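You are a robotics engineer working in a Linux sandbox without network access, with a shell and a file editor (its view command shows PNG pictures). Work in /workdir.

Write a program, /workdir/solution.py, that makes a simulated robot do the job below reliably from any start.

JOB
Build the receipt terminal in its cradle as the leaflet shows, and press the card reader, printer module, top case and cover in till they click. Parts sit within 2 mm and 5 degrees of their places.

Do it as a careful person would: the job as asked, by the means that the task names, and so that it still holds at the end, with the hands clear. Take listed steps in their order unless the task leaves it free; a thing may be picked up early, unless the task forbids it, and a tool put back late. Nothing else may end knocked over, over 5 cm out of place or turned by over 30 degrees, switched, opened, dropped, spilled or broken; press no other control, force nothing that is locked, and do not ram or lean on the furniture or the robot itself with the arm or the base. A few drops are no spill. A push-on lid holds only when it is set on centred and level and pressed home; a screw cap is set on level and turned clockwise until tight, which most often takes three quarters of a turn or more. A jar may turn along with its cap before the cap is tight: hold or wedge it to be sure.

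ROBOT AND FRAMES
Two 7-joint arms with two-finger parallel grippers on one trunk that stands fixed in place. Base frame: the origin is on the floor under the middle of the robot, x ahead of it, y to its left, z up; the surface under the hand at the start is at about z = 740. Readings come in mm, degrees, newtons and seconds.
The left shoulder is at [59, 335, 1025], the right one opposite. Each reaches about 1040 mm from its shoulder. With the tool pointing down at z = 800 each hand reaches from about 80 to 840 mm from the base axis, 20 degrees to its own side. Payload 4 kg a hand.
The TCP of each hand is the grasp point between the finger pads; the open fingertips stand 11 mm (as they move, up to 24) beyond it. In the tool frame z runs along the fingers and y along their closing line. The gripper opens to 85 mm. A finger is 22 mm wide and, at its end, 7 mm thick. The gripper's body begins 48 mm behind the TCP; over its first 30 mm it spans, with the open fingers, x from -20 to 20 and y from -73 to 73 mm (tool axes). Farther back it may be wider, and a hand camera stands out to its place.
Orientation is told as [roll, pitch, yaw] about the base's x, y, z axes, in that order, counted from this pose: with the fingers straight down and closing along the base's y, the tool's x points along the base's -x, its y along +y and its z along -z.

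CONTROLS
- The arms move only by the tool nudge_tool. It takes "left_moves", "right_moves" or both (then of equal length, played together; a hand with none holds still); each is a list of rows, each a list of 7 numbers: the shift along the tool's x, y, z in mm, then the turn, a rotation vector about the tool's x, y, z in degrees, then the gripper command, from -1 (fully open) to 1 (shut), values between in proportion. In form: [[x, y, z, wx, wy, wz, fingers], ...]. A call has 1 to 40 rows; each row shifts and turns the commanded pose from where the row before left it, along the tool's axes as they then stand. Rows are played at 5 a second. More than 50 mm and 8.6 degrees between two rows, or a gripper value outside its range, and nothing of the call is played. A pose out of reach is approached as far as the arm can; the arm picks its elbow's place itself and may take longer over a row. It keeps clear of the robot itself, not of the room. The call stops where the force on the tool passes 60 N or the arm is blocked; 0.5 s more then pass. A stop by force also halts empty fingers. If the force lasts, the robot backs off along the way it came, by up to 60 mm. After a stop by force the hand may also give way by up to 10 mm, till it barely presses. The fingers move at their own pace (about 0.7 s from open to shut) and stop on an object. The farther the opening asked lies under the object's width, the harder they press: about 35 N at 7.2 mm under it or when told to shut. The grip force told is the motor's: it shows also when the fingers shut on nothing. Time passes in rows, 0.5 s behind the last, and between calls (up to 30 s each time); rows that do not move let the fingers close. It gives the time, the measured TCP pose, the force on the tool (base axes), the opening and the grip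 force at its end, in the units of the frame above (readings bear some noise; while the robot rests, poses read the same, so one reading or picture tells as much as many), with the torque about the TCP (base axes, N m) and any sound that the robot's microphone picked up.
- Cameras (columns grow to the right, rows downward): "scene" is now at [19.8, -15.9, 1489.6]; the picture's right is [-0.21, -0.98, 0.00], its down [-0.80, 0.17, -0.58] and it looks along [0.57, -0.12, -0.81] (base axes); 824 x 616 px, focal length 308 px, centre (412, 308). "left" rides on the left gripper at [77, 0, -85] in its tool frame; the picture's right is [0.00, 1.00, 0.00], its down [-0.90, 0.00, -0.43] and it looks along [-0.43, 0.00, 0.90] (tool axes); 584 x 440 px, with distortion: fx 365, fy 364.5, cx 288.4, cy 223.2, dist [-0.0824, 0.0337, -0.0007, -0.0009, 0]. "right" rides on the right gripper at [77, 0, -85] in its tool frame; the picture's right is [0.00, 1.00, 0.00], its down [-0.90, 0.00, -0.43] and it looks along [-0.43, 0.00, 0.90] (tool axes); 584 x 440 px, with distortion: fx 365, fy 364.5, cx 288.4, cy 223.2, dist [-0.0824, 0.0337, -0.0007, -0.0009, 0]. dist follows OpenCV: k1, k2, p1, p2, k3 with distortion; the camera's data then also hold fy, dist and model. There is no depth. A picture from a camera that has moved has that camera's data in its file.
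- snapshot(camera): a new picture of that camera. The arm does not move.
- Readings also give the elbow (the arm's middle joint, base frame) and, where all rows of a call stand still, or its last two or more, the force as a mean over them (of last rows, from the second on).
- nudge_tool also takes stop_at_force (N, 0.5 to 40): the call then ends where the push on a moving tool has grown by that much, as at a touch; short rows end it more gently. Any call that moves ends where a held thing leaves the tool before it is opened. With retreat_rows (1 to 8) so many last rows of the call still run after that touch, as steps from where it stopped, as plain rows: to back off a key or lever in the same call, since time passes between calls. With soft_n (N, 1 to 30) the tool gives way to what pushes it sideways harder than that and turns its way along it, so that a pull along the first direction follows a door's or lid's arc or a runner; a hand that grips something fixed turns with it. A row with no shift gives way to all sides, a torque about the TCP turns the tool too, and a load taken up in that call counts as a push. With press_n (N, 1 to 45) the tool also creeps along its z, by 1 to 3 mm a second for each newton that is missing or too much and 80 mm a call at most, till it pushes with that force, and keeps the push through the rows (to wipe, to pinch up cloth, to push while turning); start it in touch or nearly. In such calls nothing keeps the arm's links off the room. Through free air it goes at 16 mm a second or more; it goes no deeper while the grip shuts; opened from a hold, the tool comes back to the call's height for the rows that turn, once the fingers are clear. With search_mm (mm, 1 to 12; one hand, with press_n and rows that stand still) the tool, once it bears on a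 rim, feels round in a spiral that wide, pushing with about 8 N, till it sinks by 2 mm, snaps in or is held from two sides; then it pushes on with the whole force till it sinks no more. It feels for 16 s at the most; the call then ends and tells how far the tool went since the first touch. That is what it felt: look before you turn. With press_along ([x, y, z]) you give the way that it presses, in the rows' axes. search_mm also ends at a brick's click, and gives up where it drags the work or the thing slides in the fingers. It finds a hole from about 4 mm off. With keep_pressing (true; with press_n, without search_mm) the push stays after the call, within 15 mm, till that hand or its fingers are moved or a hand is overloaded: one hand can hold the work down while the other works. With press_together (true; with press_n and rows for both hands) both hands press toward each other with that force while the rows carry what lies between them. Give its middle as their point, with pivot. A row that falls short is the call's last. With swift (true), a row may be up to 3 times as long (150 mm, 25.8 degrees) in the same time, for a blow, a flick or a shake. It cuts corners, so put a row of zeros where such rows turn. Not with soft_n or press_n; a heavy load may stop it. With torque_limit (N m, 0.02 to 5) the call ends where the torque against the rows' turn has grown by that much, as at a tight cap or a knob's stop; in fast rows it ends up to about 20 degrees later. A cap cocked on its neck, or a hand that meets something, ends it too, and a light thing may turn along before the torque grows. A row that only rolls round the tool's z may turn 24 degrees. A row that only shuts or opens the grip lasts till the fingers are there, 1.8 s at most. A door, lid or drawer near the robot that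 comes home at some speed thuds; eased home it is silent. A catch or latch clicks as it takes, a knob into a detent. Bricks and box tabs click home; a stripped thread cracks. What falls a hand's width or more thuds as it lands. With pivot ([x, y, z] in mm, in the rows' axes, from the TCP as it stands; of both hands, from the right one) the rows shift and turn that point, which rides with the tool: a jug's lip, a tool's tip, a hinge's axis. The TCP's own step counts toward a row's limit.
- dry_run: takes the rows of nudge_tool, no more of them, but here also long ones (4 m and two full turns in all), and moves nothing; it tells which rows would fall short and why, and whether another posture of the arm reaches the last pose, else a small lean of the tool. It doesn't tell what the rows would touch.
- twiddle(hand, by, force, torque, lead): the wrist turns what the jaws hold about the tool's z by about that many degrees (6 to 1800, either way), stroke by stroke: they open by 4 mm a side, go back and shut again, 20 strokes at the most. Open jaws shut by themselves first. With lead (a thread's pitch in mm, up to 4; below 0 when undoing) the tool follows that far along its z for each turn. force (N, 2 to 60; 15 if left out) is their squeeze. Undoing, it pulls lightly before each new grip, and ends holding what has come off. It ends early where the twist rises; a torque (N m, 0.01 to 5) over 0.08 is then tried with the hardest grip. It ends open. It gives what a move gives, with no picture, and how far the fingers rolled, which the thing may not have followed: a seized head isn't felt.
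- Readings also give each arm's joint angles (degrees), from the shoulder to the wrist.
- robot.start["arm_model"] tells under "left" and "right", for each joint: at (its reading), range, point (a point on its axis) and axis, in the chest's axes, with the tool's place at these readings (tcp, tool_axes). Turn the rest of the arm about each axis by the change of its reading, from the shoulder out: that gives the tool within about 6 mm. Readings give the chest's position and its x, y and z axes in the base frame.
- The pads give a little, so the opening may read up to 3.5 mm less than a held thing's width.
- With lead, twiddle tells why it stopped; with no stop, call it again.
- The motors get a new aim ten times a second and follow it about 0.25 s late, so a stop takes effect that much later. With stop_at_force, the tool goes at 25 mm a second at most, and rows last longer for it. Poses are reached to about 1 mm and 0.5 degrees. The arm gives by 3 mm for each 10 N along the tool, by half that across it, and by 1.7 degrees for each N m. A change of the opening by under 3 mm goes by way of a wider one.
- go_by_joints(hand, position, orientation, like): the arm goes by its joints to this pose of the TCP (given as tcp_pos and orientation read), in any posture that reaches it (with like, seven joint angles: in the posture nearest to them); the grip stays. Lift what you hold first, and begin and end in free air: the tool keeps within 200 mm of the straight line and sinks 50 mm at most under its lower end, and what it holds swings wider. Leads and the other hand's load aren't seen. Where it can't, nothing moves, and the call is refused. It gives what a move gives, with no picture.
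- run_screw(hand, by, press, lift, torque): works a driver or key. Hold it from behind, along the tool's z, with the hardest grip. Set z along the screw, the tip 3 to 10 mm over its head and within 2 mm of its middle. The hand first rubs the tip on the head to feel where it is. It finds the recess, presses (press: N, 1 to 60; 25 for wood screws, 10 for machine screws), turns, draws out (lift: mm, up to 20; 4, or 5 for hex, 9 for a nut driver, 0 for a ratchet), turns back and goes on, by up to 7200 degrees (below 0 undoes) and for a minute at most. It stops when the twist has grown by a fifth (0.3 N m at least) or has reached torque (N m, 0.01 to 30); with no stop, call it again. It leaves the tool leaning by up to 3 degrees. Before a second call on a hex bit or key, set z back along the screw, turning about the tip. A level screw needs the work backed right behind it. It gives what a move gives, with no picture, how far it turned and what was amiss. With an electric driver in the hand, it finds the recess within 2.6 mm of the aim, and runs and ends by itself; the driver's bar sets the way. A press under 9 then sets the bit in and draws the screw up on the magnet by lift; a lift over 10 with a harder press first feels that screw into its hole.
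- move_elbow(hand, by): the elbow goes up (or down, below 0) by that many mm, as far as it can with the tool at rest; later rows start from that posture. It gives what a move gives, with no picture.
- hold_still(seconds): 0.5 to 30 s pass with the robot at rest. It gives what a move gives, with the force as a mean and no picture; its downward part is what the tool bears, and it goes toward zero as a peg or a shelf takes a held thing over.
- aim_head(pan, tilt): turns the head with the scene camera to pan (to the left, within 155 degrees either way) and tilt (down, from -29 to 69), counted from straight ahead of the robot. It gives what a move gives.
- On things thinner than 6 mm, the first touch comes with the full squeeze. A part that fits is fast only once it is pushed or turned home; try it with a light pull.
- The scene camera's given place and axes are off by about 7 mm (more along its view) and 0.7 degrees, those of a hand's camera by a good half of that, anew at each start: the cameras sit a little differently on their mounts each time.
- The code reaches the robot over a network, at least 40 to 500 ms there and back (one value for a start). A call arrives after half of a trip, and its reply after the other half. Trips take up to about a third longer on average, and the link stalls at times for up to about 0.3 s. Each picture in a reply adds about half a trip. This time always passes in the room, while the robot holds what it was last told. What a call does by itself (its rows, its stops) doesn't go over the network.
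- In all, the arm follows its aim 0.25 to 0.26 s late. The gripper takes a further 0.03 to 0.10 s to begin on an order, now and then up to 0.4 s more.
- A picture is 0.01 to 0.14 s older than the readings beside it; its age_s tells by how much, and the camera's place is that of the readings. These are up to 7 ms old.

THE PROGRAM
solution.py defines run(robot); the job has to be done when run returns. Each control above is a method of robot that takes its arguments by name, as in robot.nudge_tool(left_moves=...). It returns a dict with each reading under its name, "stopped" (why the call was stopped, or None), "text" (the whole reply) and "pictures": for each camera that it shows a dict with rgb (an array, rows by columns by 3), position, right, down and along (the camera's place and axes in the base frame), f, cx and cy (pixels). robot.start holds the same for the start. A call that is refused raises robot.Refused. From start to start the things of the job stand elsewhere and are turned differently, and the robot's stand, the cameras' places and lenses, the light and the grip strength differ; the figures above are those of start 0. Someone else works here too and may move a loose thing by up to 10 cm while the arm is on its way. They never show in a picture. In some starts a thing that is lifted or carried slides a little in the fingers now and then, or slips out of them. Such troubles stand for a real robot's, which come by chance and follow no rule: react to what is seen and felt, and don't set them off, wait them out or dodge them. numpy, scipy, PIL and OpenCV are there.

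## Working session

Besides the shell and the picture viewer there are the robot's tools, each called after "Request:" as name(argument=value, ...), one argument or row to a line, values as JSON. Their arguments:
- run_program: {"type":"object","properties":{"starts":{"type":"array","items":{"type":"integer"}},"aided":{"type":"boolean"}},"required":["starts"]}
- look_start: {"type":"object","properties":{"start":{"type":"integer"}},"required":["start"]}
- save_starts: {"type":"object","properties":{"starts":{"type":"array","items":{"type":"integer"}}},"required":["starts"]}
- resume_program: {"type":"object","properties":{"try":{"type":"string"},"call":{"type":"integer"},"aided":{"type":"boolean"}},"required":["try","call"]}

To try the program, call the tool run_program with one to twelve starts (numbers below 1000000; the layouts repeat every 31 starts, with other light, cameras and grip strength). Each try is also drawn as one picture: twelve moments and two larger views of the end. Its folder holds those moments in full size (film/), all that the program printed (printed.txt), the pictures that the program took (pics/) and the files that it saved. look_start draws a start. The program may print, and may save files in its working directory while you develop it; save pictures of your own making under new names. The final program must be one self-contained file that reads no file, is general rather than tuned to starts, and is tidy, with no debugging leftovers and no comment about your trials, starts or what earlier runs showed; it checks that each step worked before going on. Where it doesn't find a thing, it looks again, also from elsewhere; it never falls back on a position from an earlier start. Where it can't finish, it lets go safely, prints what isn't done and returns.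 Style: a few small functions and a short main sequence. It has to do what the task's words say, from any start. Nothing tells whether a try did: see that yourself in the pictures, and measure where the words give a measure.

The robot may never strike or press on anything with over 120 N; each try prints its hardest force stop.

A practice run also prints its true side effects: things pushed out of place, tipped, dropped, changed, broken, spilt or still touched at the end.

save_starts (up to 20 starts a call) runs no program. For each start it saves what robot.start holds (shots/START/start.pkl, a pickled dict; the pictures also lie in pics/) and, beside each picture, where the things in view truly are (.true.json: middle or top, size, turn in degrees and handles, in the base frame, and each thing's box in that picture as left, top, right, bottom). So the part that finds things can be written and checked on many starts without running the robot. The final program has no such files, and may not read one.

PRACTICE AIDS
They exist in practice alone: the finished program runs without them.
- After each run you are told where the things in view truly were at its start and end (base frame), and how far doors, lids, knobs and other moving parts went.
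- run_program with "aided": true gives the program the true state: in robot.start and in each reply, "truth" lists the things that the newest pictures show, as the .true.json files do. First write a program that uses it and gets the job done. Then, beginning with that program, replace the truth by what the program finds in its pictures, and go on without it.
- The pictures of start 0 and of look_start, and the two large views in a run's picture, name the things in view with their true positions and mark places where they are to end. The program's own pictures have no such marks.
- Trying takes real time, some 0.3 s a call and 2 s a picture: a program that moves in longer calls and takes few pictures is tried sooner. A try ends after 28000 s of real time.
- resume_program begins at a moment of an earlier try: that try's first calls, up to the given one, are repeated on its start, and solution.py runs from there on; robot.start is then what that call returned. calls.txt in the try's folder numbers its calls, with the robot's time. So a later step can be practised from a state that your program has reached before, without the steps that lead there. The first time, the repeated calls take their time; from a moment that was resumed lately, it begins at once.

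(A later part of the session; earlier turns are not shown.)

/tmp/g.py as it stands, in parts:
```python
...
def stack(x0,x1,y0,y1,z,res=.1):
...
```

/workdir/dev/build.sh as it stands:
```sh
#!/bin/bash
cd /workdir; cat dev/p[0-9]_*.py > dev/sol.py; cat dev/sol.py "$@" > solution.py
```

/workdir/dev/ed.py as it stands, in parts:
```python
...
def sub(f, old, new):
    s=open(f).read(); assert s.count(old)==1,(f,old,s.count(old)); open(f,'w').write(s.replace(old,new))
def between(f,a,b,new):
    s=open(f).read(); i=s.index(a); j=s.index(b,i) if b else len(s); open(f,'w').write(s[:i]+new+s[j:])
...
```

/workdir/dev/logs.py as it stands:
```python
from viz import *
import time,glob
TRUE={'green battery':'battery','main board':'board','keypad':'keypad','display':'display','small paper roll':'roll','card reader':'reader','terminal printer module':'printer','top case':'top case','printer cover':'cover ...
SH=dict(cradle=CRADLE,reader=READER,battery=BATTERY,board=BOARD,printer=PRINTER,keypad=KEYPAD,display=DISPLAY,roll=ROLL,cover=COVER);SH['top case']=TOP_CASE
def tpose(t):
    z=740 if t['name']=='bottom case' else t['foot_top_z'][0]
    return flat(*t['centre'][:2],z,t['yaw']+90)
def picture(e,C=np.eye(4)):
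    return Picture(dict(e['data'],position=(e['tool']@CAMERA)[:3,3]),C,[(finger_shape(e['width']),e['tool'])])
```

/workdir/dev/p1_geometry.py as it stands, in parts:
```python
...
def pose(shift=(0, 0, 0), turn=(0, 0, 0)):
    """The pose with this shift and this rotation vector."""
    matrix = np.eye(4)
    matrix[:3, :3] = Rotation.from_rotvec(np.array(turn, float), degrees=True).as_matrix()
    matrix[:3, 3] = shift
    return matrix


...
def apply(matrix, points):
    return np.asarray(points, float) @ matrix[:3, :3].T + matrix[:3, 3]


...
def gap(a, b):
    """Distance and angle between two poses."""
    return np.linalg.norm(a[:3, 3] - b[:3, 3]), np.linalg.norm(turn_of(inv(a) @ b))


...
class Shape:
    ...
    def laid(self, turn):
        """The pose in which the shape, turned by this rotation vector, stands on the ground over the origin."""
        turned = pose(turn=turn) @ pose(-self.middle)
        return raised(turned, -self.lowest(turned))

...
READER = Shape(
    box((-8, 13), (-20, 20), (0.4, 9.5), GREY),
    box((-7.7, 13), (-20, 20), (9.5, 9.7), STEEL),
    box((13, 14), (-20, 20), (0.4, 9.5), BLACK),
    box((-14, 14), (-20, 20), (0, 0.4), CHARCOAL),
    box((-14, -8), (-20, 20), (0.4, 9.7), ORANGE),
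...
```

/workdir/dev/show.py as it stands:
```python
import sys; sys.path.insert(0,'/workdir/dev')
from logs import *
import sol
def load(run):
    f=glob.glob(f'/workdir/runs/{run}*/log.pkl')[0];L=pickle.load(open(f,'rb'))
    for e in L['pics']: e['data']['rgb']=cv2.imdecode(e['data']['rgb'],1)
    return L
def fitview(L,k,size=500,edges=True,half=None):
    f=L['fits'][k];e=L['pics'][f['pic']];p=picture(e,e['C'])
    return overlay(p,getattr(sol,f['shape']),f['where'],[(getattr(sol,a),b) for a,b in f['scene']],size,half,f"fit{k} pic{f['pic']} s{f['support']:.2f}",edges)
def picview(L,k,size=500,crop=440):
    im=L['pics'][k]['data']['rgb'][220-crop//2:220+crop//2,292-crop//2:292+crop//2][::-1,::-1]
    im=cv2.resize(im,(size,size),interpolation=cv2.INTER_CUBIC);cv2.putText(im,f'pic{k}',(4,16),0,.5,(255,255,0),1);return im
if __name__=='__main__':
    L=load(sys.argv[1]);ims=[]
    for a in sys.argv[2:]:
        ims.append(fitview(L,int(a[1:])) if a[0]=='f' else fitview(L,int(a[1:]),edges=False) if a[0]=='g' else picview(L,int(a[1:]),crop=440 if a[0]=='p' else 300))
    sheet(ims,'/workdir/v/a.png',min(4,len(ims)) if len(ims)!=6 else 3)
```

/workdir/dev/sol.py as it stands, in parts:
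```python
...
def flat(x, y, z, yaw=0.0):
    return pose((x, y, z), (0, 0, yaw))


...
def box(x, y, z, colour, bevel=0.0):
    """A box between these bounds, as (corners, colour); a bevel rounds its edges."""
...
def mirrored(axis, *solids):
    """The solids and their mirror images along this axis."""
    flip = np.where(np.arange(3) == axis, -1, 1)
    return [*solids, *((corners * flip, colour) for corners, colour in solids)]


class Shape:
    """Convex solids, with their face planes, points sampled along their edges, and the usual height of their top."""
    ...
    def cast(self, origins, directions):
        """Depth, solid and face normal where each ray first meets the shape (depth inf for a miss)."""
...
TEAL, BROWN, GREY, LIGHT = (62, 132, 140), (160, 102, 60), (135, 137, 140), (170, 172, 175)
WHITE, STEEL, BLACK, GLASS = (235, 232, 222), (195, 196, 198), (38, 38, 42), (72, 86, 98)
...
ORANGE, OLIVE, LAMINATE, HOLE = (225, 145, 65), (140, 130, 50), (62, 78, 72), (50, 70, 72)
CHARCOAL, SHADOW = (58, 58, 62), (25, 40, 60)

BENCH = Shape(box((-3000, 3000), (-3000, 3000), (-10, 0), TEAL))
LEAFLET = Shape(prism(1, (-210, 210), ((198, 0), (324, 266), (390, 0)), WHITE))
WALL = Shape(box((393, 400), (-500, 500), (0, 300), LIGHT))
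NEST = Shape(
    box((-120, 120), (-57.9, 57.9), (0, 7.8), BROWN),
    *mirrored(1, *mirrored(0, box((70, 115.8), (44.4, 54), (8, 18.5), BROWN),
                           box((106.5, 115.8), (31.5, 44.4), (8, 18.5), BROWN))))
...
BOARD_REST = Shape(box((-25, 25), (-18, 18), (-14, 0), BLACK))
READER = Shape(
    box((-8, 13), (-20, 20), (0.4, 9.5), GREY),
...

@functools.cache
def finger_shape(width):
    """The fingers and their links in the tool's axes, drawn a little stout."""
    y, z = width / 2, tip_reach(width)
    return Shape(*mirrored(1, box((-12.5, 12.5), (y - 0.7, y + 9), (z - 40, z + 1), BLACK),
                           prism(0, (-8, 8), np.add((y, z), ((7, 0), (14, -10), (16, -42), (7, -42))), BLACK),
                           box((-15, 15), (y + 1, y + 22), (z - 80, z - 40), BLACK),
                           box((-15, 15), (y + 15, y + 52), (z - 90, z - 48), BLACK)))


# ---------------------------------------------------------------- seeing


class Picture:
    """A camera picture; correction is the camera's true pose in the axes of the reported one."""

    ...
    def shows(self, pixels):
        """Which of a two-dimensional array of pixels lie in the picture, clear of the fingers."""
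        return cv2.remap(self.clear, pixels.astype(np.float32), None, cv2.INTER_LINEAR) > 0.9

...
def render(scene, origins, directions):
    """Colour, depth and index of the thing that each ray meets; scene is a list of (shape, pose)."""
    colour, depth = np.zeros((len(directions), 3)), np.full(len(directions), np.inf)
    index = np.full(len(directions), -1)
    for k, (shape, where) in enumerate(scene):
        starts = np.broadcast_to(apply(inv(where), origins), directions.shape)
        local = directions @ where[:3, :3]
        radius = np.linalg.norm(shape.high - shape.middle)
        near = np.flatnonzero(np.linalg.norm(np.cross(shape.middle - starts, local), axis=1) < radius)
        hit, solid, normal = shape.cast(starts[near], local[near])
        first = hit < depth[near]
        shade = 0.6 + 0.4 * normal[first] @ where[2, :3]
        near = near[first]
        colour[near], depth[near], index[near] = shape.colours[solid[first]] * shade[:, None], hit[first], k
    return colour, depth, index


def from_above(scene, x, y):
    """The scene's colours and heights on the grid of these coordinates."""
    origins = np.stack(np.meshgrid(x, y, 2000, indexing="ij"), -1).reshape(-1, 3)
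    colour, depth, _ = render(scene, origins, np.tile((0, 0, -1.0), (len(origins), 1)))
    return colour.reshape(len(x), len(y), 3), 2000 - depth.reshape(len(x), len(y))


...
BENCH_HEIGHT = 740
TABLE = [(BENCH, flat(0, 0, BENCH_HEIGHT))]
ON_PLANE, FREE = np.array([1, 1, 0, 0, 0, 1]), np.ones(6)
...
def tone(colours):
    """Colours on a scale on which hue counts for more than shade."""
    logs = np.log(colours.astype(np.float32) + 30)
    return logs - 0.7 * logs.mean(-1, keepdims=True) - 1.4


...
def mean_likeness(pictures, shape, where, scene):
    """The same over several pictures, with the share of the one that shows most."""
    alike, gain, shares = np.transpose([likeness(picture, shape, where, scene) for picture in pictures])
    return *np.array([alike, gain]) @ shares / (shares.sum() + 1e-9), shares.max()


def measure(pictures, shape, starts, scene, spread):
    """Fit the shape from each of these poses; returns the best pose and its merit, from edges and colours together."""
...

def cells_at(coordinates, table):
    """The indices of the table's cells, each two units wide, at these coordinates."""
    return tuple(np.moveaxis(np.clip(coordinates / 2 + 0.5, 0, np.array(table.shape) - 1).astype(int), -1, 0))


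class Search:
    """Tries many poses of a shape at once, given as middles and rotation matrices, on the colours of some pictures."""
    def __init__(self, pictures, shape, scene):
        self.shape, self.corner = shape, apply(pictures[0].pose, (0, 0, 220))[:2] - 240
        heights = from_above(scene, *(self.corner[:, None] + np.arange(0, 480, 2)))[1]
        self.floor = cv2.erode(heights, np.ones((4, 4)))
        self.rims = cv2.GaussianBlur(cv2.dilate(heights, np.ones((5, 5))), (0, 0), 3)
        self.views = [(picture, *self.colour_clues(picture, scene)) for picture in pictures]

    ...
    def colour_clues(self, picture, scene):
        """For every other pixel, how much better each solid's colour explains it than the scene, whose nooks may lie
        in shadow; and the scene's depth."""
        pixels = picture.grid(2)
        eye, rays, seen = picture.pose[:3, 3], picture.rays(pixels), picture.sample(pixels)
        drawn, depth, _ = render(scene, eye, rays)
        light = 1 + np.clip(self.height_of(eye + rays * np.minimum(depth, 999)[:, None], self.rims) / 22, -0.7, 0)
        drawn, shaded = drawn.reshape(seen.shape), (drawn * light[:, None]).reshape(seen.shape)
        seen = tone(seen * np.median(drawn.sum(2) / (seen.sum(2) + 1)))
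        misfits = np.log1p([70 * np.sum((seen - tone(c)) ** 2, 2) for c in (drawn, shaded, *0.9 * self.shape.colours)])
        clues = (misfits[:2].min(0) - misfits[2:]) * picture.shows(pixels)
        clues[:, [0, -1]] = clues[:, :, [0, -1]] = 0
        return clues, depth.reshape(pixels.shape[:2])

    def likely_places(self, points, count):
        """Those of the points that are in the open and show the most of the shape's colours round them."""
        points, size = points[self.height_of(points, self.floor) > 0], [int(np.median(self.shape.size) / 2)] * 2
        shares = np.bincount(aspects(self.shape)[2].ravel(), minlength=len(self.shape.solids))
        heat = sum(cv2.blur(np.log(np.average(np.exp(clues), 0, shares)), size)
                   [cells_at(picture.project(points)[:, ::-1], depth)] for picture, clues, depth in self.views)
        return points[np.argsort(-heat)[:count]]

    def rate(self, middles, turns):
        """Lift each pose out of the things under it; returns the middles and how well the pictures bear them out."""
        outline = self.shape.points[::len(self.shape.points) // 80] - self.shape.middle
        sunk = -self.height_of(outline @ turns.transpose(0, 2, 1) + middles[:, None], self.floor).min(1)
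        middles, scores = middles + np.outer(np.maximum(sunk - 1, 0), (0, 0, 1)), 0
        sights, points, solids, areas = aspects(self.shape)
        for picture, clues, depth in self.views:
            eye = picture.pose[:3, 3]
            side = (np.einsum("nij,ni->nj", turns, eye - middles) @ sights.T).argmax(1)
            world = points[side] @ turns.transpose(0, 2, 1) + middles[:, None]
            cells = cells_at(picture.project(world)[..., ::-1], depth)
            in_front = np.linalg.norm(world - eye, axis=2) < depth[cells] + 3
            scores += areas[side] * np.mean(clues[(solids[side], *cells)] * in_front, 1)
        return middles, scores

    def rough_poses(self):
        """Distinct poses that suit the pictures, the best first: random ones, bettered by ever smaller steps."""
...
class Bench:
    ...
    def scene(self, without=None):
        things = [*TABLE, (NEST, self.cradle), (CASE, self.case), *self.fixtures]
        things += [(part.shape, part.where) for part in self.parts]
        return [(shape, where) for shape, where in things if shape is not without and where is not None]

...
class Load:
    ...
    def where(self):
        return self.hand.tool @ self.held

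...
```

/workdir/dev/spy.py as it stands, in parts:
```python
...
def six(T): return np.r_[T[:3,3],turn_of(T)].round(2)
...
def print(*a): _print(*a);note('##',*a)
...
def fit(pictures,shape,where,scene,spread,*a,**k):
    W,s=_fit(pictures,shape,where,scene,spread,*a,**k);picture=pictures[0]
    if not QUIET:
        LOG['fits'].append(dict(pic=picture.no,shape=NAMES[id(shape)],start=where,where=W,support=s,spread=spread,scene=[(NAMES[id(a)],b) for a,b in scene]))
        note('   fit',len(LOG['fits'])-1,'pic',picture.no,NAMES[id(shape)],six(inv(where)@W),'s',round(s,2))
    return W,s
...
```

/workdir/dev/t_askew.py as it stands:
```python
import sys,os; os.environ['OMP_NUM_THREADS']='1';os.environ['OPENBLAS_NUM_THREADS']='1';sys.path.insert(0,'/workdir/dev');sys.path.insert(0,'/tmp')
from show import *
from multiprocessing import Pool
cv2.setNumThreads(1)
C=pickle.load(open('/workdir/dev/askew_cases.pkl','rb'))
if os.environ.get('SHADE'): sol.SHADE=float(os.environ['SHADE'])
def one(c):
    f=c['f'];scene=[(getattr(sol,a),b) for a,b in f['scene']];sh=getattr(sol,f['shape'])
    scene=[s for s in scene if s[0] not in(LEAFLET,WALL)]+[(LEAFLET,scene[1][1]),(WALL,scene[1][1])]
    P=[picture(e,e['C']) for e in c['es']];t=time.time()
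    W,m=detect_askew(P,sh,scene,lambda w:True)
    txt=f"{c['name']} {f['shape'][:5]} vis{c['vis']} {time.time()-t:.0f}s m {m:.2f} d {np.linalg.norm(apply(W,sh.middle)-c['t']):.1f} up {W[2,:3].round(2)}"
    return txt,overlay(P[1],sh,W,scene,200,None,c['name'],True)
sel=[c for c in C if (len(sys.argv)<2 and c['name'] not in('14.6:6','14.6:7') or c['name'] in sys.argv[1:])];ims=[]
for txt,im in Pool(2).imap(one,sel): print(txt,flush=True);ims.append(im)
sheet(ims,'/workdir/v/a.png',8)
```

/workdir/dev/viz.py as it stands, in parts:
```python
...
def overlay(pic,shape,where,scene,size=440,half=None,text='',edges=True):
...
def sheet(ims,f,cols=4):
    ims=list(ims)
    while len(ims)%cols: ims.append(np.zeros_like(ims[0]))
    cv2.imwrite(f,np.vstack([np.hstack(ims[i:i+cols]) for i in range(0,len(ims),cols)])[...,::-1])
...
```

View /workdir/v/a.png

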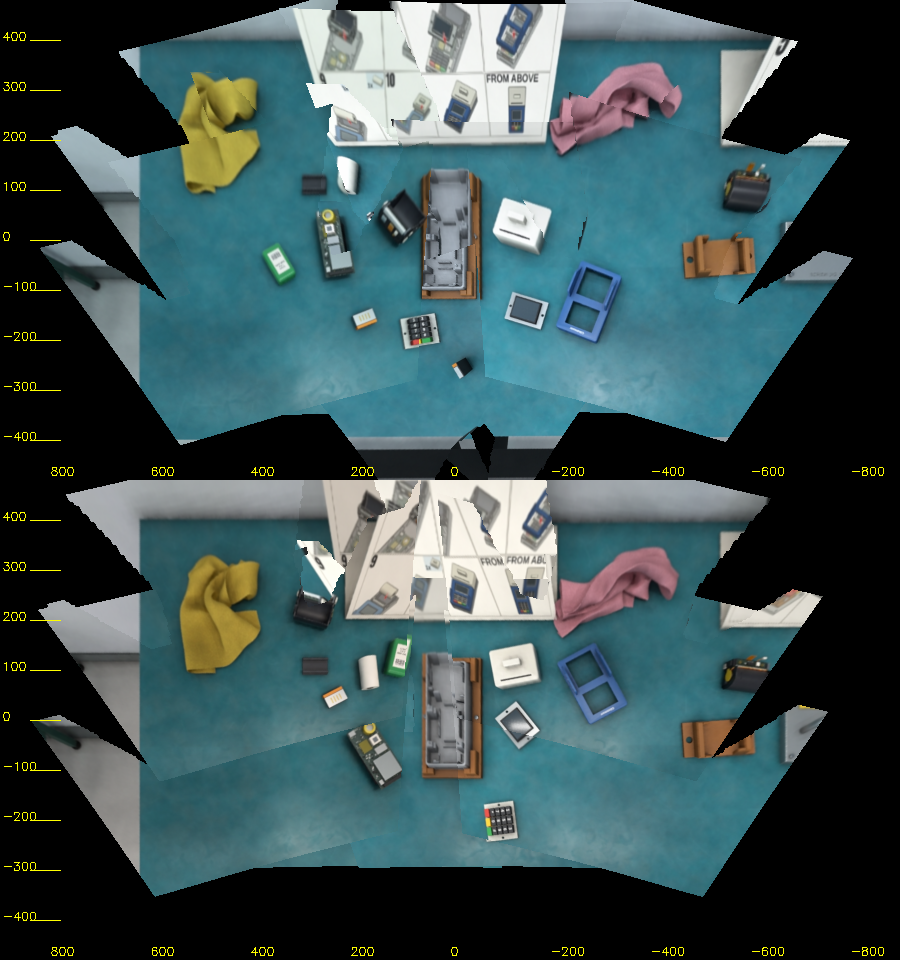

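```bash
cd /workdir && cp -r dev /tmp/dev_bak_0430 && cat dev/ed.py && PYTHONPATH=dev python - <<'P'
from ed import *
sub(p1,'CHARCOAL, SHADOW = (58, 58, 62), (25, 40, 60)','CHARCOAL, SHADOW, SHEEN = (58, 58, 62), (25, 40, 60), (70, 105, 112)')
sub(p1,'BENCH = Shape(box((-3000, 3000), (-3000, 3000), (-10, 0), TEAL))','BENCH = Shape(box((-390, 600), (-1000, 1000), (-10, 0), TEAL))')
sub(p1,'READER = Shape(','ROLL_REST = Shape(box((-17, 17), (-25, 25), (0, 4), CHARCOAL), *mirrored(0, box((11, 16), (-25, 25), (4, 9), CHARCOAL)))\nREADER = Shape(')
sub(p2,'''        shade = 0.6 + 0.4 * normal[first] @ where[2, :3]
        near = near[first]
        colour[near], depth[near], index[near] = shape.colours[solid[first]] * shade[:, None], hit[first], k
''','''        near, paint, normal = near[first], shape.colours[solid[first]], normal[first]
        upward = normal @ where[2, :3]
        mirrors = np.all(paint == STEEL, 1) & (directions[near, 2] < 2 * upward * np.sum(local[near] * normal, 1))
        colour[near] = np.where(mirrors[:, None], SHEEN, paint * (0.6 + 0.4 * upward[:, None]))
        depth[near], index[near] = hit[first], k
''')
sub(p2,'''    """Colour, depth and index of the thing that each ray meets; scene is a list of (shape, pose)."""''','''    """Colour, depth and index of the thing that each ray meets; scene is a list of (shape, pose).

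    Steep faces of steel mirror the bench.
    """''')
sub(p4,'TABLE = [(BENCH, flat(0, 0, BENCH_HEIGHT))]','TABLE = [(BENCH, flat(600, 0, BENCH_HEIGHT))]')
sub(p4,'heights = from_above(scene, *(self.corner[:, None] + np.arange(0, 480, 2)))[1]','heights = np.maximum(from_above(scene, *(self.corner[:, None] + np.arange(0, 480, 2)))[1], BENCH_HEIGHT)')
sub(p4,'''        misfits = np.log1p([70 * np.sum((seen - tone(c)) ** 2, 2) for c in (drawn, shaded, *0.9 * self.shape.colours)])
        clues = (misfits[:2].min(0) - misfits[2:]) * picture.shows(pixels)
        clues[:, [0, -1]] = clues[:, :, [0, -1]] = 0
        return clues, depth.reshape(pixels.shape[:2])
''','''        lit, dim, mirroring, *own = (np.log1p(70 * np.sum((seen - tone(colour)) ** 2, 2))
                                     for colour in (drawn, shaded, np.array(SHEEN), *0.9 * self.shape.colours))
        steel, depth = np.all(self.shape.colours == STEEL, 1)[:, None, None], depth.reshape(lit.shape)
        clues = np.minimum(lit, dim) - np.where(steel, np.minimum(own, mirroring + 0.5), own)
        clues *= picture.shows(pixels) & (depth < np.inf)
        clues[:, [0, -1]] = clues[:, :, [0, -1]] = 0
        return clues, depth
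''')
sub(p5,'things = [*TABLE, (NEST, self.cradle)','things = [(BENCH, self.cradle), (NEST, self.cradle)')
P
sed -i 's/    scene=\[s for s in scene if s\[0\] not in(LEAFLET,WALL)\]/    scene=[(BENCH,scene[1][1])]+[s for s in scene[1:] if s[0] not in(LEAFLET,WALL)]/' dev/t_askew.py; bash dev/build.sh dev/spy.py; cat > /tmp/e.py <<'P'
import sys; sys.path.insert(0,'/workdir/dev')
from show import *
ims=[]
L=load('030_start78');cr=L['askew'][0]['scene'][1][1];sc=[(BENCH,cr)]
P=[picture(L['pics'][k],L['pics'][k]['C']) for k in (43,44,45,46)]
W,m=measure(P,ROLL_REST,[flat(700,225,740)],sc,3*ON_PLANE);print(six(W),m)
for p in P: ims.append(overlay(p,ROLL_REST,W,sc,450))
sheet(ims,'/workdir/v/a.png',4)
P
python /tmp/e.py; cp v/a.png v/b.png;  python dev/t_askew.py 30.75:8 30.76:2 30.78:1 30.80:0 30.76:1 30.78:0 30.82:0 30.82:1
```

```text
import glob
def sub(f, old, new):
    s=open(f).read(); assert s.count(old)==1,(f,old,s.count(old)); open(f,'w').write(s.replace(old,new))
def between(f,a,b,new):
    s=open(f).read(); i=s.index(a); j=s.index(b,i) if b else len(s); open(f,'w').write(s[:i]+new+s[j:])
p1,p2,p3,p4,p5,p6=[glob.glob(f'/workdir/dev/p{k}_*.py')[0] for k in range(1,7)]
[699.64 229.72 740.     0.     0.     0.07] 0.7959116026953204
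30.75:8 DISPL vis1 23s m 0.74 d 0.9 up [-0.    0.74  0.67]
30.76:2 READE vis1 17s m 0.83 d 0.7 up [ 0.    1.   -0.01]
30.78:1 READE vis1 15s m 0.43 d 10.5 up [-0.53  0.02  0.85]
30.80:0 READE vis1 23s m 0.44 d 8.8 up [ 0.28  0.3  -0.91]
30.76:1 READE vis1 23s m 0.69 d 0.3 up [ 0.12  0.37 -0.92]
30.78:0 READE vis1 23s m 0.63 d 0.1 up [-0.   -0.28 -0.96]
30.82:0 READE vis1 23s m 0.59 d 0.0 up [-0.08 -0.14 -0.99]
30.82:1 READE vis1 14s m 0.74 d 0.0 up [-1. -0.  0.]
```

View /workdir/v/b.png

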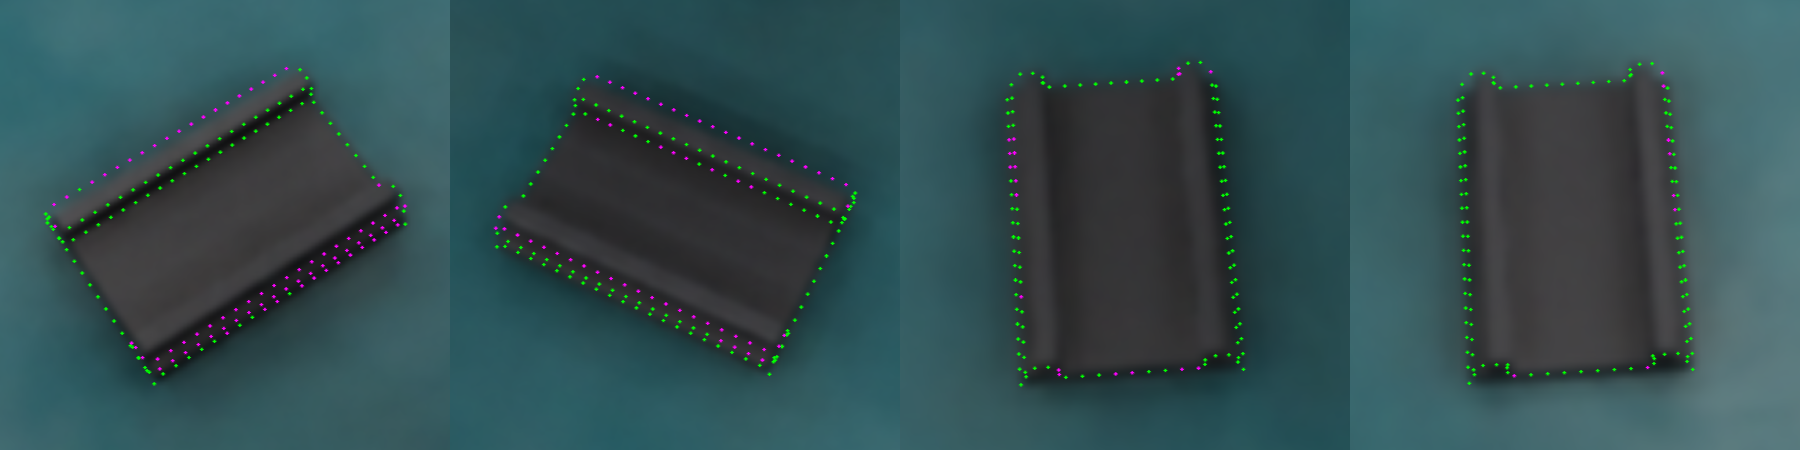

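```bash
cd /workdir && sed -i 's/box((11, 16), (-25, 25), (4, 9), CHARCOAL)/box((11, 15), (-25, 25), (4, 9), CHARCOAL)/' dev/p1_geometry.py && bash dev/build.sh dev/spy.py && cat > /tmp/e.py <<'P'
import sys; sys.path.insert(0,'/workdir/dev')
from show import *
C={c['name']:c for c in pickle.load(open('/workdir/dev/askew_cases.pkl','rb'))}
ims=[]
for name,starts in (('30.78:1',[flat(405,2,740,y)@READER.laid((0,-90,0)) for y in range(0,360,15)]),('30.80:0',[flat(514,-36,754,y)@pose(turn=(a,b,0))@READER.laid((180,0,0)) for y in (-23,157,67,-113) for a,b in((0,0),(10,0),(-10,0),(0,10),(0,-10))])):
    c=C[name];f=c['f'];scene=[(getattr(sol,a),b) for a,b in f['scene']];sh=getattr(sol,f['shape']);scene[0]=(BENCH,scene[1][1])
    P=[picture(e,e['C']) for e in c['es']]
    W,m=measure(P,sh,starts,scene,(3,3,3,7,7,7));print(name,six(W),apply(W,sh.middle),m,fit(P,sh,W,scene,FREE)[1],mean_likeness(P,sh,W,scene))
    S=Search(P,sh,scene);R=S.rough_poses()
    sc=lambda W:S.rate(apply(W,sh.middle)[None],W[None,:3,:3])[1][0]
    print('true',sc(W))
    for r in R[:14]: print(apply(r,sh.middle).round(),r[2,:3].round(2),round(sc(r)),np.round(gap(r,W)))
    for p in P: ims.append(overlay(p,sh,W,scene,450))
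sheet(ims,'/workdir/v/a.png',4)
P
python /tmp/e.py
```

```text
30.78:1 [407.41   5.91 754.9   46.17 -80.58  46.16] [404.93523982   1.73366941 754.88701753] 0.7606100925008782 0.8983050847457628 (np.float64(0.6817044465029671), np.float64(0.6817043719971612), np.float64(1.0))
true 1504.6523790359497
[404.   3. 753.] [ 0.64 -0.   -0.77] 2158 [  8. 175.]
[404.   3. 753.] [ 0.52  0.22 -0.83] 2128 [ 3. 59.]
[405.   2. 752.] [ 0.64  0.05 -0.76] 1980 [  8. 163.]
[405.   2. 749.] [-0.15  0.06 -0.99] 1953 [  6. 100.]
[406.   2. 754.] [ 0.56 -0.23 -0.8 ] 1933 [ 3. 57.]
[403.   0. 753.] [ 0.27 -0.29 -0.92] 1863 [ 7. 76.]
[405.   1. 748.] [ 0.2   0.13 -0.97] 1833 [ 5. 81.]
30.80:0 [513.85 -35.8  764.11 175.71 -36.22   0.88] [513.84145356 -35.83685303 759.26310562] 0.2477205146480945 0.6061349693251534 (np.float64(0.4675008467161154), np.float64(0.062223725005329536), np.float64(1.0))
true 1815.1107732653618
[514. -39. 759.] [ 0.3   0.05 -0.95] 2017 [ 2. 19.]
[516. -36. 757.] [ 0.14 -0.03 -0.99] 1982 [ 3. 12.]
[516. -35. 760.] [ 0.19 -0.14 -0.97] 1944 [  4. 174.]
[513. -36. 760.] [ 0.28  0.13 -0.95] 1931 [ 1. 79.]
[514. -34. 759.] [ 0.18 -0.12 -0.98] 1906 [ 1. 67.]
[511. -32. 759.] [ 0.26  0.04 -0.97] 1876 [  5. 114.]
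[516. -37. 757.] [ 0.05  0.03 -1.  ] 1871 [  4. 164.]
[513. -36. 762.] [ 0.31 -0.17 -0.93] 1856 [  3. 123.]
[516. -39. 759.] [ 0.29 -0.01 -0.96] 1852 [ 3. 33.]
[512. -37. 760.] [ 0.36 -0.02 -0.93] 1820 [ 2. 63.]
[516. -38. 760.] [ 0.43 -0.   -0.9 ] 1807 [  5. 152.]
```

View /workdir/v/a.png

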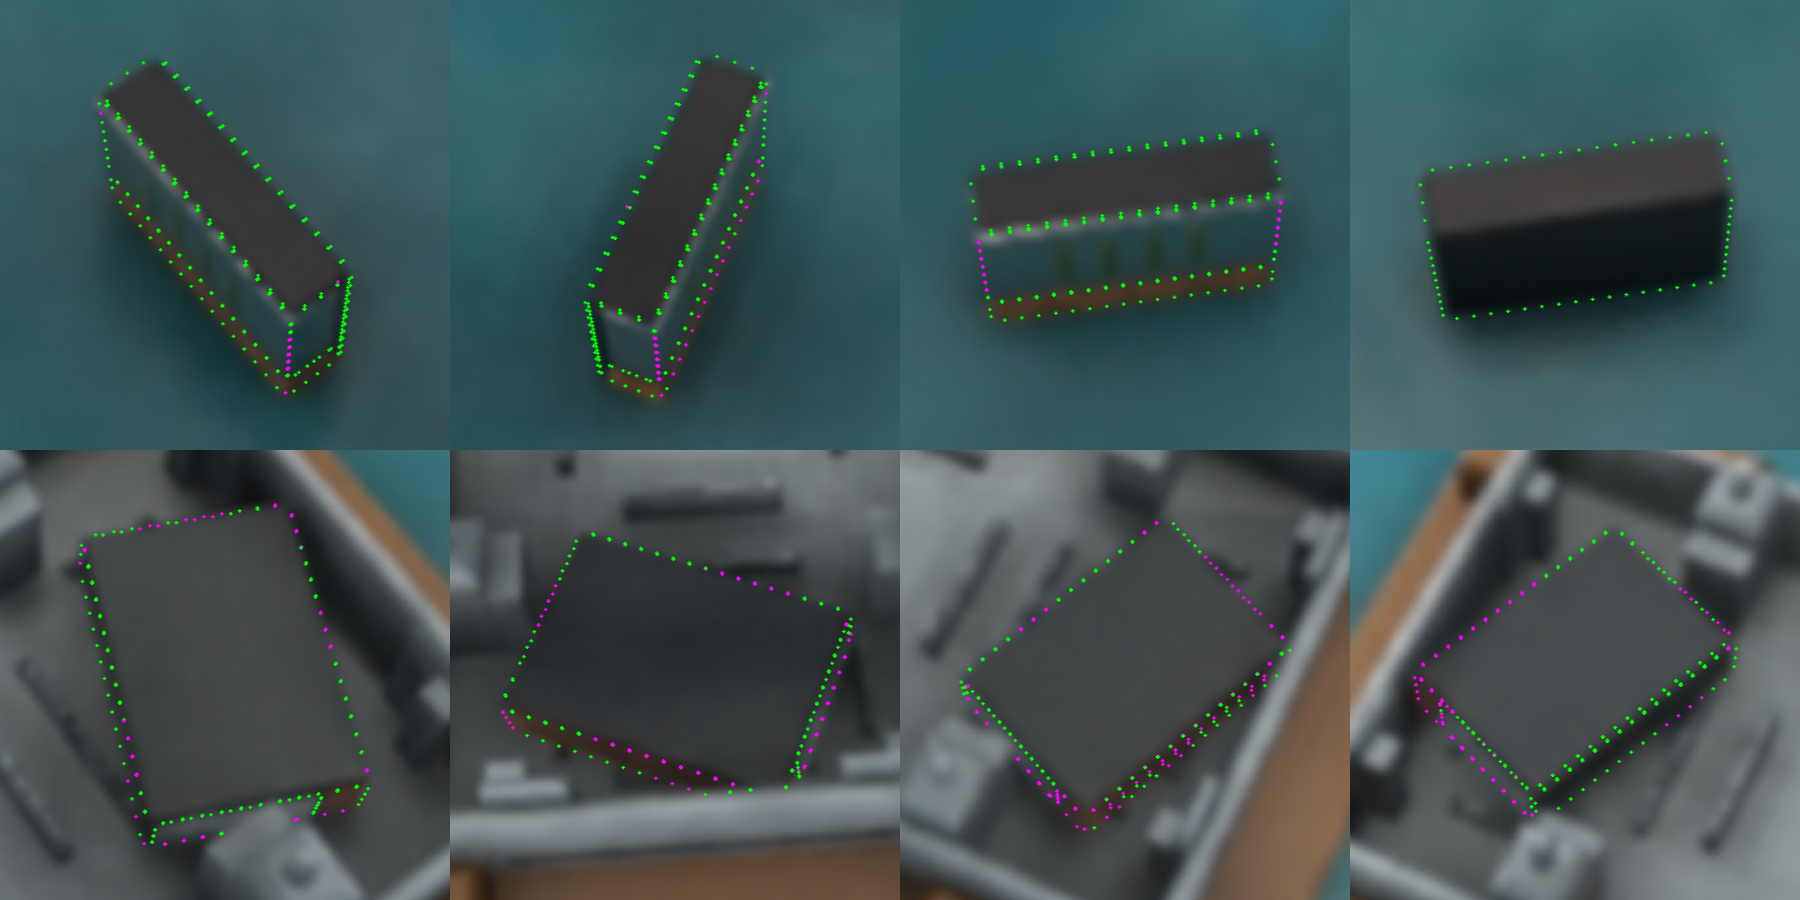

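```bash
cd /workdir && PYTHONPATH=dev python - <<'P'
from ed import *
between(p4,'@functools.cache\ndef aspects','def cells_at','''@functools.cache
def aspects(shape):
    """Lines of sight from all sides; for each, the area that shows and points over it with their solids and normals."""
    radius, result = np.linalg.norm(shape.size) / 2, []
    plane = np.stack(np.meshgrid(*[np.linspace(-radius, radius, 36)] * 2), -1).reshape(-1, 2)
    for *across, sight in Rotation.random(500, 0).as_matrix():
        origins = radius * sight + plane @ across
        depth, solid, normal = shape.cast(shape.middle + origins, np.tile(-sight, (len(origins), 1)))
        hits = np.flatnonzero(depth < np.inf)
        some = np.resize(np.random.default_rng(0).permutation(hits), 120)
        result.append((sight, len(hits), origins[some] - depth[some, None] * sight, solid[some], normal[some]))
    return [np.array(column) for column in zip(*result)]


''')
between(p4,'        lit, dim, mirroring','        clues *= ','''        level, depth = 0.9 * self.shape.colours, depth.reshape(seen.shape[:2])
        steep = np.where(np.all(self.shape.colours == STEEL, 1, keepdims=True), SHEEN, 0.55 * self.shape.colours)
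        misfits = np.log1p([70 * np.sum((seen - tone(colour)) ** 2, 2) for colour in (drawn, shaded, *level, *steep)])
        clues = misfits[:2].min(0) - misfits[2:]
''')
sub(p4,'''        shares = np.bincount(aspects(self.shape)[2].ravel(), minlength=len(self.shape.solids))
''','''        shares = np.tile(np.bincount(aspects(self.shape)[3].ravel(), minlength=len(self.shape.solids)), 2)
''')
sub(p4,'sights, points, solids, areas = aspects','sights, areas, points, solids, normals = aspects')
sub(p4,'''            scores += areas[side] * np.mean(clues[(solids[side], *cells)] * in_front, 1)
''','''            colour = solids[side] + len(self.shape.solids) * (np.einsum("npk,nk->np", normals[side], turns[:, 2]) < 0.45)
            scores += areas[side] * np.mean(clues[(colour, *cells)] * in_front, 1)
''')
P
bash dev/build.sh dev/spy.py; python /tmp/e.py;  python dev/t_askew.py 30.75:8 30.76:2 30.78:1 30.80:0 30.76:1 30.78:0 30.82:0 30.82:1
```

```text
30.78:1 [407.41   5.91 754.9   46.17 -80.58  46.16] [404.93523982   1.73366941 754.88701753] 0.7606100925008782 0.8983050847457628 (np.float64(0.6817044465029671), np.float64(0.6817043719971612), np.float64(1.0))
true 1917.7693899869919
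[405.   2. 754.] [ 0.63  0.02 -0.77] 2232 [  8. 176.]
[406.   3. 753.] [ 0.57  0.22 -0.79] 2160 [ 2. 56.]
[408.   2. 754.] [ 0.63 -0.12 -0.77] 2058 [  8. 158.]
[408.   0. 753.] [ 0.47 -0.22 -0.86] 2050 [ 4. 66.]
[405.   4. 750.] [ 0.28 -0.07 -0.96] 2021 [  4. 173.]
[405.   2. 751.] [ 0.43  0.16 -0.89] 2011 [  7. 172.]
[404.   1. 758.] [ 0.55 -0.42 -0.72] 1980 [ 7. 57.]
[404.   2. 754.] [ 0.81  0.03 -0.59] 1975 [  9. 171.]
[406.   3. 747.] [ 0.2   0.03 -0.98] 1950 [ 4. 79.]
[405.   2. 753.] [ 0.71 -0.07 -0.7 ] 1919 [ 2. 45.]
30.80:0 [513.85 -35.8  764.11 175.71 -36.22   0.88] [513.84145356 -35.83685303 759.26310562] 0.2477205146480945 0.6061349693251534 (np.float64(0.4675008467161154), np.float64(0.062223725005329536), np.float64(1.0))
true 1954.2010943889618
[515. -37. 756.] [ 0.05  0.02 -1.  ] 2106 [4. 2.]
[514. -38. 758.] [ 0.08 -0.13 -0.99] 2066 [  2. 179.]
[516. -35. 758.] [ 0.21  0.06 -0.98] 1953 [  4. 120.]
[512. -33. 760.] [ 0.27  0.15 -0.95] 1940 [ 3. 86.]
[515. -38. 759.] [ 0.27  0.04 -0.96] 1906 [ 1. 22.]
[517. -38. 762.] [ 0.52 -0.09 -0.85] 1897 [ 3. 32.]
[517. -37. 761.] [ 0.46  0.06 -0.88] 1880 [ 3. 45.]
[516. -38. 756.] [-0.06 -0.02 -1.  ] 1869 [  4. 161.]
[516. -36. 758.] [-0.13  0.07 -0.99] 1868 [  2. 159.]
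[514. -37. 762.] [ 0.47  0.18 -0.86] 1851 [  5. 155.]
[515. -35. 758.] [ 0.12 -0.07 -0.99] 1841 [ 2. 80.]
[518. -36. 757.] [ 0.04  0.   -1.  ] 1821 [ 4. 39.]
[516. -38. 760.] [ 0.11  0.22 -0.97] 1813 [  4. 172.]
[515. -37. 757.] [ 0.16  0.01 -0.99] 1783 [ 3. 51.]
30.75:8 DISPL vis1 28s m 0.73 d 0.9 up [-0.    0.74  0.67]
30.76:2 READE vis1 20s m 0.83 d 0.7 up [ 0.    1.   -0.01]
30.78:1 READE vis1 17s m 0.44 d 10.5 up [-0.52  0.02  0.85]
30.80:0 READE vis1 20s m 0.28 d 8.4 up [ 0.49 -0.04 -0.87]
30.76:1 READE vis1 20s m 0.63 d 3.0 up [ 0.12  0.41 -0.91]
30.78:0 READE vis1 23s m 0.63 d 0.0 up [-0.   -0.28 -0.96]
30.82:0 READE vis1 19s m 0.60 d 0.0 up [-0.08 -0.14 -0.99]
30.82:1 READE vis1 17s m 0.74 d 0.0 up [-1.   -0.    0.01]
```

```bash
cd /workdir && PYTHONPATH=dev python - <<'P'
from ed import *
sub(p4,'''        return middles, scores

''','''        return middles, scores * np.interp(np.abs(turns[:, 2]).max(1), (0.8, 1), (0.75, 1))

''')
sub(p4,'''"""Lift each pose out of the things under it; returns the middles and how well the pictures bear them out."""''','''"""Lift each pose out of the things under it; returns the middles and how well the pictures bear them out.

        A thing is more likely to lie on one of its faces than to lean.
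        """''')
P
bash dev/build.sh dev/spy.py; cat > dev/t_parts.py <<'P'
import sys,os; os.environ['OMP_NUM_THREADS']='1';os.environ['OPENBLAS_NUM_THREADS']='1';sys.path.insert(0,'/workdir/dev')
from show import *
from multiprocessing import Pool
cv2.setNumThreads(1)
C=pickle.load(open('/workdir/dev/askew_cases.pkl','rb'))
def one(c):
    f=c['f'];scene=[(getattr(sol,a),b) for a,b in f['scene']];sh=getattr(sol,f['shape'])
    scene=[(BENCH,scene[1][1])]+[s for s in scene[1:] if s[0] not in(LEAFLET,WALL)]+[(LEAFLET,scene[1][1]),(WALL,scene[1][1])]
    P=[picture(e,e['C']) for e in c['es']];S=Search(P,sh,scene);out=[]
    for st in S.rough_poses()[:8]:
        W,s=fit(P,sh,st,scene,(3,3,3,7,7,7));W,s=fit(P,sh,W,scene,(2,2,2,4,4,4));a,g,share=mean_likeness(P,sh,W,scene)
        mid=apply(W,sh.middle);sights,areas=aspects(sh)[:2]
        area=sum(areas[((p.pose[:3,3]-mid)@W[:3,:3]@sights.T).argmax()] for p in P)
        out.append((np.linalg.norm(mid-c['t']),s,a,g,share,S.rate(mid[None],W[None,:3,:3])[1][0]/area,*W[2,:3]))
    return c['name'],f['shape'],np.array(out)
sel=[c for c in C if c['f']['shape']=='READER']
for run,k in(('030_start80',4),('030_start80',5),('030_start76',3),('030_start76',4)):
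    L=load(run);a=L['askew'][k];sel.append(dict(f=dict(scene=a['scene'],shape=a['shape']),es=[L['pics'][i] for i in a['pics']],name=f'neg{run[-2:]}:{k}',t=apply(L['askew'][0]['where'],READER.middle) if run[-2:]=='80' else np.zeros(3)))
for run in ('030_start75','030_start78','030_start80'):
    L=load(run);a=L['askew'][0]
    sel.append(dict(f=dict(scene=a['scene'],shape='READER'),es=[L['pics'][i] for i in (14,17,18,16)],name=f'empty{run[-2:]}',t=np.zeros(3)))
for n,s,o in Pool(2).imap(one,sel):
    print(n);o=o[np.argsort(-o[:,1]-o[:,2])]
    for r in o[:3]: print('   d%.0f  sup %.2f alike %.2f gain %.2f share %.1f clue %.2f up %.1f %.1f %.1f'%tuple(r))
P
python dev/t_parts.py
```

```text
14.11:0
   d168  sup 0.66 alike 0.64 gain -0.01 share 1.0 clue 0.15 up -0.5 -0.0 -0.9
   d168  sup 0.63 alike 0.56 gain -0.04 share 1.0 clue 0.05 up -0.6 0.2 -0.8
   d167  sup 0.65 alike 0.52 gain -0.13 share 1.0 clue 0.14 up 0.2 0.0 -1.0
14.6:0
   d179  sup 0.84 alike 0.00 gain 0.00 share 0.0 clue 0.03 up 0.1 1.0 0.0
   d184  sup 0.73 alike 0.00 gain 0.00 share 0.0 clue -0.01 up 0.3 -1.0 0.0
   d165  sup 0.13 alike 0.26 gain 0.26 share 0.5 clue -0.06 up -0.8 -0.4 0.4
14.6:6
   d33  sup 0.48 alike 0.33 gain 0.13 share 1.0 clue 0.90 up 0.5 0.0 -0.9
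   d33  sup 0.47 alike 0.32 gain 0.13 share 1.0 clue 0.98 up 0.5 0.0 -0.9
   d34  sup 0.33 alike 0.43 gain 0.16 share 1.0 clue 0.99 up -0.2 0.2 -1.0
14.6:7
   d36  sup 0.42 alike 0.45 gain 0.12 share 1.0 clue 1.06 up 0.0 -0.1 -1.0
   d38  sup 0.42 alike 0.43 gain 0.08 share 1.0 clue 0.91 up 0.2 0.2 -1.0
   d32  sup 0.39 alike 0.38 gain 0.17 share 1.0 clue 1.11 up -0.1 0.3 -1.0
15.11:0
   d1  sup 0.87 alike 0.79 gain 0.71 share 1.0 clue 1.13 up -0.3 0.9 -0.2
   d1  sup 0.87 alike 0.79 gain 0.71 share 1.0 clue 1.14 up -0.3 0.9 -0.2
   d5  sup 0.46 alike 0.44 gain 0.36 share 1.0 clue 0.69 up -0.1 1.0 -0.2
15.18:0
   d168  sup 0.76 alike 0.46 gain -0.01 share 1.0 clue 0.13 up -0.1 0.2 -1.0
   d164  sup 0.70 alike 0.51 gain -0.02 share 1.0 clue 0.13 up 0.1 0.0 -1.0
   d165  sup 0.63 alike 0.57 gain -0.03 share 1.0 clue 0.08 up -0.4 -0.0 -0.9
15.6:0
   d1  sup 0.74 alike 0.65 gain 0.61 share 1.0 clue 0.41 up -0.7 0.2 0.7
   d17  sup 0.63 alike 0.73 gain 0.46 share 1.0 clue -0.20 up -0.8 0.1 -0.6
   d16  sup 0.62 alike 0.73 gain 0.50 share 1.0 clue -0.45 up -0.9 0.2 -0.5
15.9:0
   d1  sup 0.77 alike 0.47 gain 0.30 share 1.0 clue 0.72 up -0.1 0.1 -1.0
   d1  sup 0.77 alike 0.47 gain 0.30 share 1.0 clue 0.72 up -0.1 0.1 -1.0
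   d1  sup 0.77 alike 0.47 gain 0.30 share 1.0 clue 0.72 up -0.1 0.1 -1.0
29.75:0
   d0  sup 0.79 alike 0.55 gain 0.44 share 1.0 clue 0.70 up -0.0 -0.2 -1.0
   d0  sup 0.79 alike 0.55 gain 0.44 share 1.0 clue 0.70 up -0.0 -0.2 -1.0
   d17  sup 0.25 alike 0.48 gain 0.05 share 1.0 clue 0.45 up -0.0 0.1 -1.0
29.75:2
   d0  sup 0.77 alike 0.54 gain 0.41 share 1.0 clue 0.67 up -0.0 -0.2 -1.0
   d0  sup 0.77 alike 0.32 gain 0.19 share 1.0 clue 0.64 up 0.0 0.1 -1.0
   d3  sup 0.46 alike 0.44 gain 0.25 share 1.0 clue 0.75 up 0.0 -0.0 -1.0
30.76:2
   d1  sup 0.88 alike 0.84 gain 0.84 share 1.0 clue 1.51 up 0.0 1.0 -0.0
   d117  sup 0.75 alike 0.82 gain -0.00 share 1.0 clue 0.19 up -0.1 0.3 -0.9
   d1  sup 0.76 alike 0.65 gain 0.65 share 1.0 clue 0.71 up 0.0 -1.0 0.0
30.78:1
   d1  sup 0.90 alike 0.68 gain 0.68 share 1.0 clue 1.30 up 1.0 0.0 0.0
   d5  sup 0.46 alike 0.39 gain 0.39 share 1.0 clue 0.46 up 0.5 0.0 -0.9
   d3  sup 0.30 alike 0.49 gain 0.49 share 1.0 clue 0.60 up 0.3 -0.0 -0.9
30.80:0
   d0  sup 0.61 alike 0.47 gain 0.06 share 1.0 clue 0.82 up 0.0 0.0 -1.0
   d9  sup 0.41 alike 0.58 gain 0.11 share 1.0 clue 0.51 up -0.1 0.0 -1.0
   d9  sup 0.39 alike 0.59 gain -0.00 share 1.0 clue 0.50 up 0.1 -0.1 -1.0
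30.76:1
   d11  sup 0.48 alike 0.50 gain 0.32 share 1.0 clue 1.26 up 0.1 0.2 -1.0
   d13  sup 0.38 alike 0.53 gain 0.28 share 1.0 clue 1.20 up 0.2 -0.1 -1.0
   d12  sup 0.35 alike 0.56 gain 0.32 share 1.0 clue 1.21 up 0.2 0.1 -1.0
30.78:0
   d0  sup 0.67 alike 0.64 gain 0.30 share 1.0 clue 1.20 up -0.0 -0.3 -1.0
   d11  sup 0.35 alike 0.52 gain 0.22 share 1.0 clue 1.25 up 0.3 0.0 -1.0
   d13  sup 0.36 alike 0.50 gain 0.28 share 1.0 clue 1.24 up 0.1 -0.1 -1.0
30.82:0
   d0  sup 0.70 alike 0.53 gain 0.27 share 1.0 clue 0.53 up -0.1 -0.1 -1.0
   d0  sup 0.70 alike 0.53 gain 0.27 share 1.0 clue 0.53 up -0.1 -0.1 -1.0
   d0  sup 0.69 alike 0.53 gain 0.27 share 1.0 clue 0.54 up -0.1 -0.1 -1.0
30.82:1
   d0  sup 0.70 alike 0.85 gain 0.85 share 1.0 clue 1.93 up -1.0 -0.0 0.0
   d0  sup 0.77 alike 0.78 gain 0.78 share 1.0 clue 1.45 up -1.0 0.0 0.0
   d0  sup 0.70 alike 0.85 gain 0.85 share 1.0 clue 1.93 up -1.0 -0.0 0.0
neg80:4
   d537  sup 0.14 alike 0.27 gain 0.27 share 1.0 clue 1.17 up 0.2 0.1 1.0
   d533  sup 0.17 alike 0.23 gain 0.23 share 1.0 clue 1.33 up -0.1 -0.2 1.0
   d536  sup 0.14 alike 0.22 gain 0.22 share 1.0 clue 1.32 up -0.2 0.0 1.0
neg80:5
   d9  sup 0.64 alike 0.46 gain 0.04 share 1.0 clue 0.60 up 0.0 0.0 -1.0
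   d9  sup 0.63 alike 0.46 gain 0.05 share 1.0 clue 0.59 up 0.0 0.0 -1.0
   d9  sup 0.63 alike 0.34 gain -0.07 share 1.0 clue 0.47 up 0.0 -0.0 -1.0
neg76:3
   d1092  sup 0.64 alike 0.58 gain 0.58 share 1.0 clue 1.45 up -0.0 -0.2 -1.0
   d1093  sup 0.56 alike 0.52 gain 0.52 share 1.0 clue 1.46 up -0.1 0.2 -1.0
   d1096  sup 0.48 alike 0.51 gain 0.51 share 1.0 clue 1.41 up 0.2 -0.1 -1.0
neg76:4
   d900  sup 0.72 alike 0.58 gain -0.10 share 1.0 clue 0.19 up 0.0 0.0 -1.0
   d900  sup 0.69 alike 0.60 gain -0.11 share 1.0 clue 0.14 up -0.0 0.0 -1.0
   d898  sup 0.67 alike 0.58 gain -0.07 share 1.0 clue 0.26 up -0.1 0.1 -1.0
empty75
   d893  sup 0.72 alike 0.51 gain -0.04 share 1.0 clue 0.18 up -0.1 0.0 -1.0
   d890  sup 0.68 alike 0.46 gain -0.09 share 1.0 clue 0.09 up 0.1 -0.0 -1.0
   d896  sup 0.68 alike 0.41 gain -0.04 share 1.0 clue 0.09 up 0.3 -0.0 -1.0
empty78
   d890  sup 0.51 alike 0.85 gain 0.85 share 0.2 clue 0.09 up 0.2 -0.9 -0.4
   d905  sup 0.54 alike 0.79 gain 0.79 share 0.2 clue 0.10 up 1.0 0.0 -0.0
   d884  sup 0.50 alike 0.71 gain 0.71 share 0.2 clue 0.10 up 1.0 0.2 -0.2
empty80
   d837  sup 0.86 alike 0.85 gain 0.85 share 1.0 clue 0.85 up -0.0 0.0 1.0
   d838  sup 0.86 alike 0.85 gain 0.85 share 1.0 clue 0.84 up -0.0 -0.0 1.0
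   d837  sup 0.86 alike 0.85 gain 0.85 share 1.0 clue 0.84 up -0.0 -0.0 1.0
```

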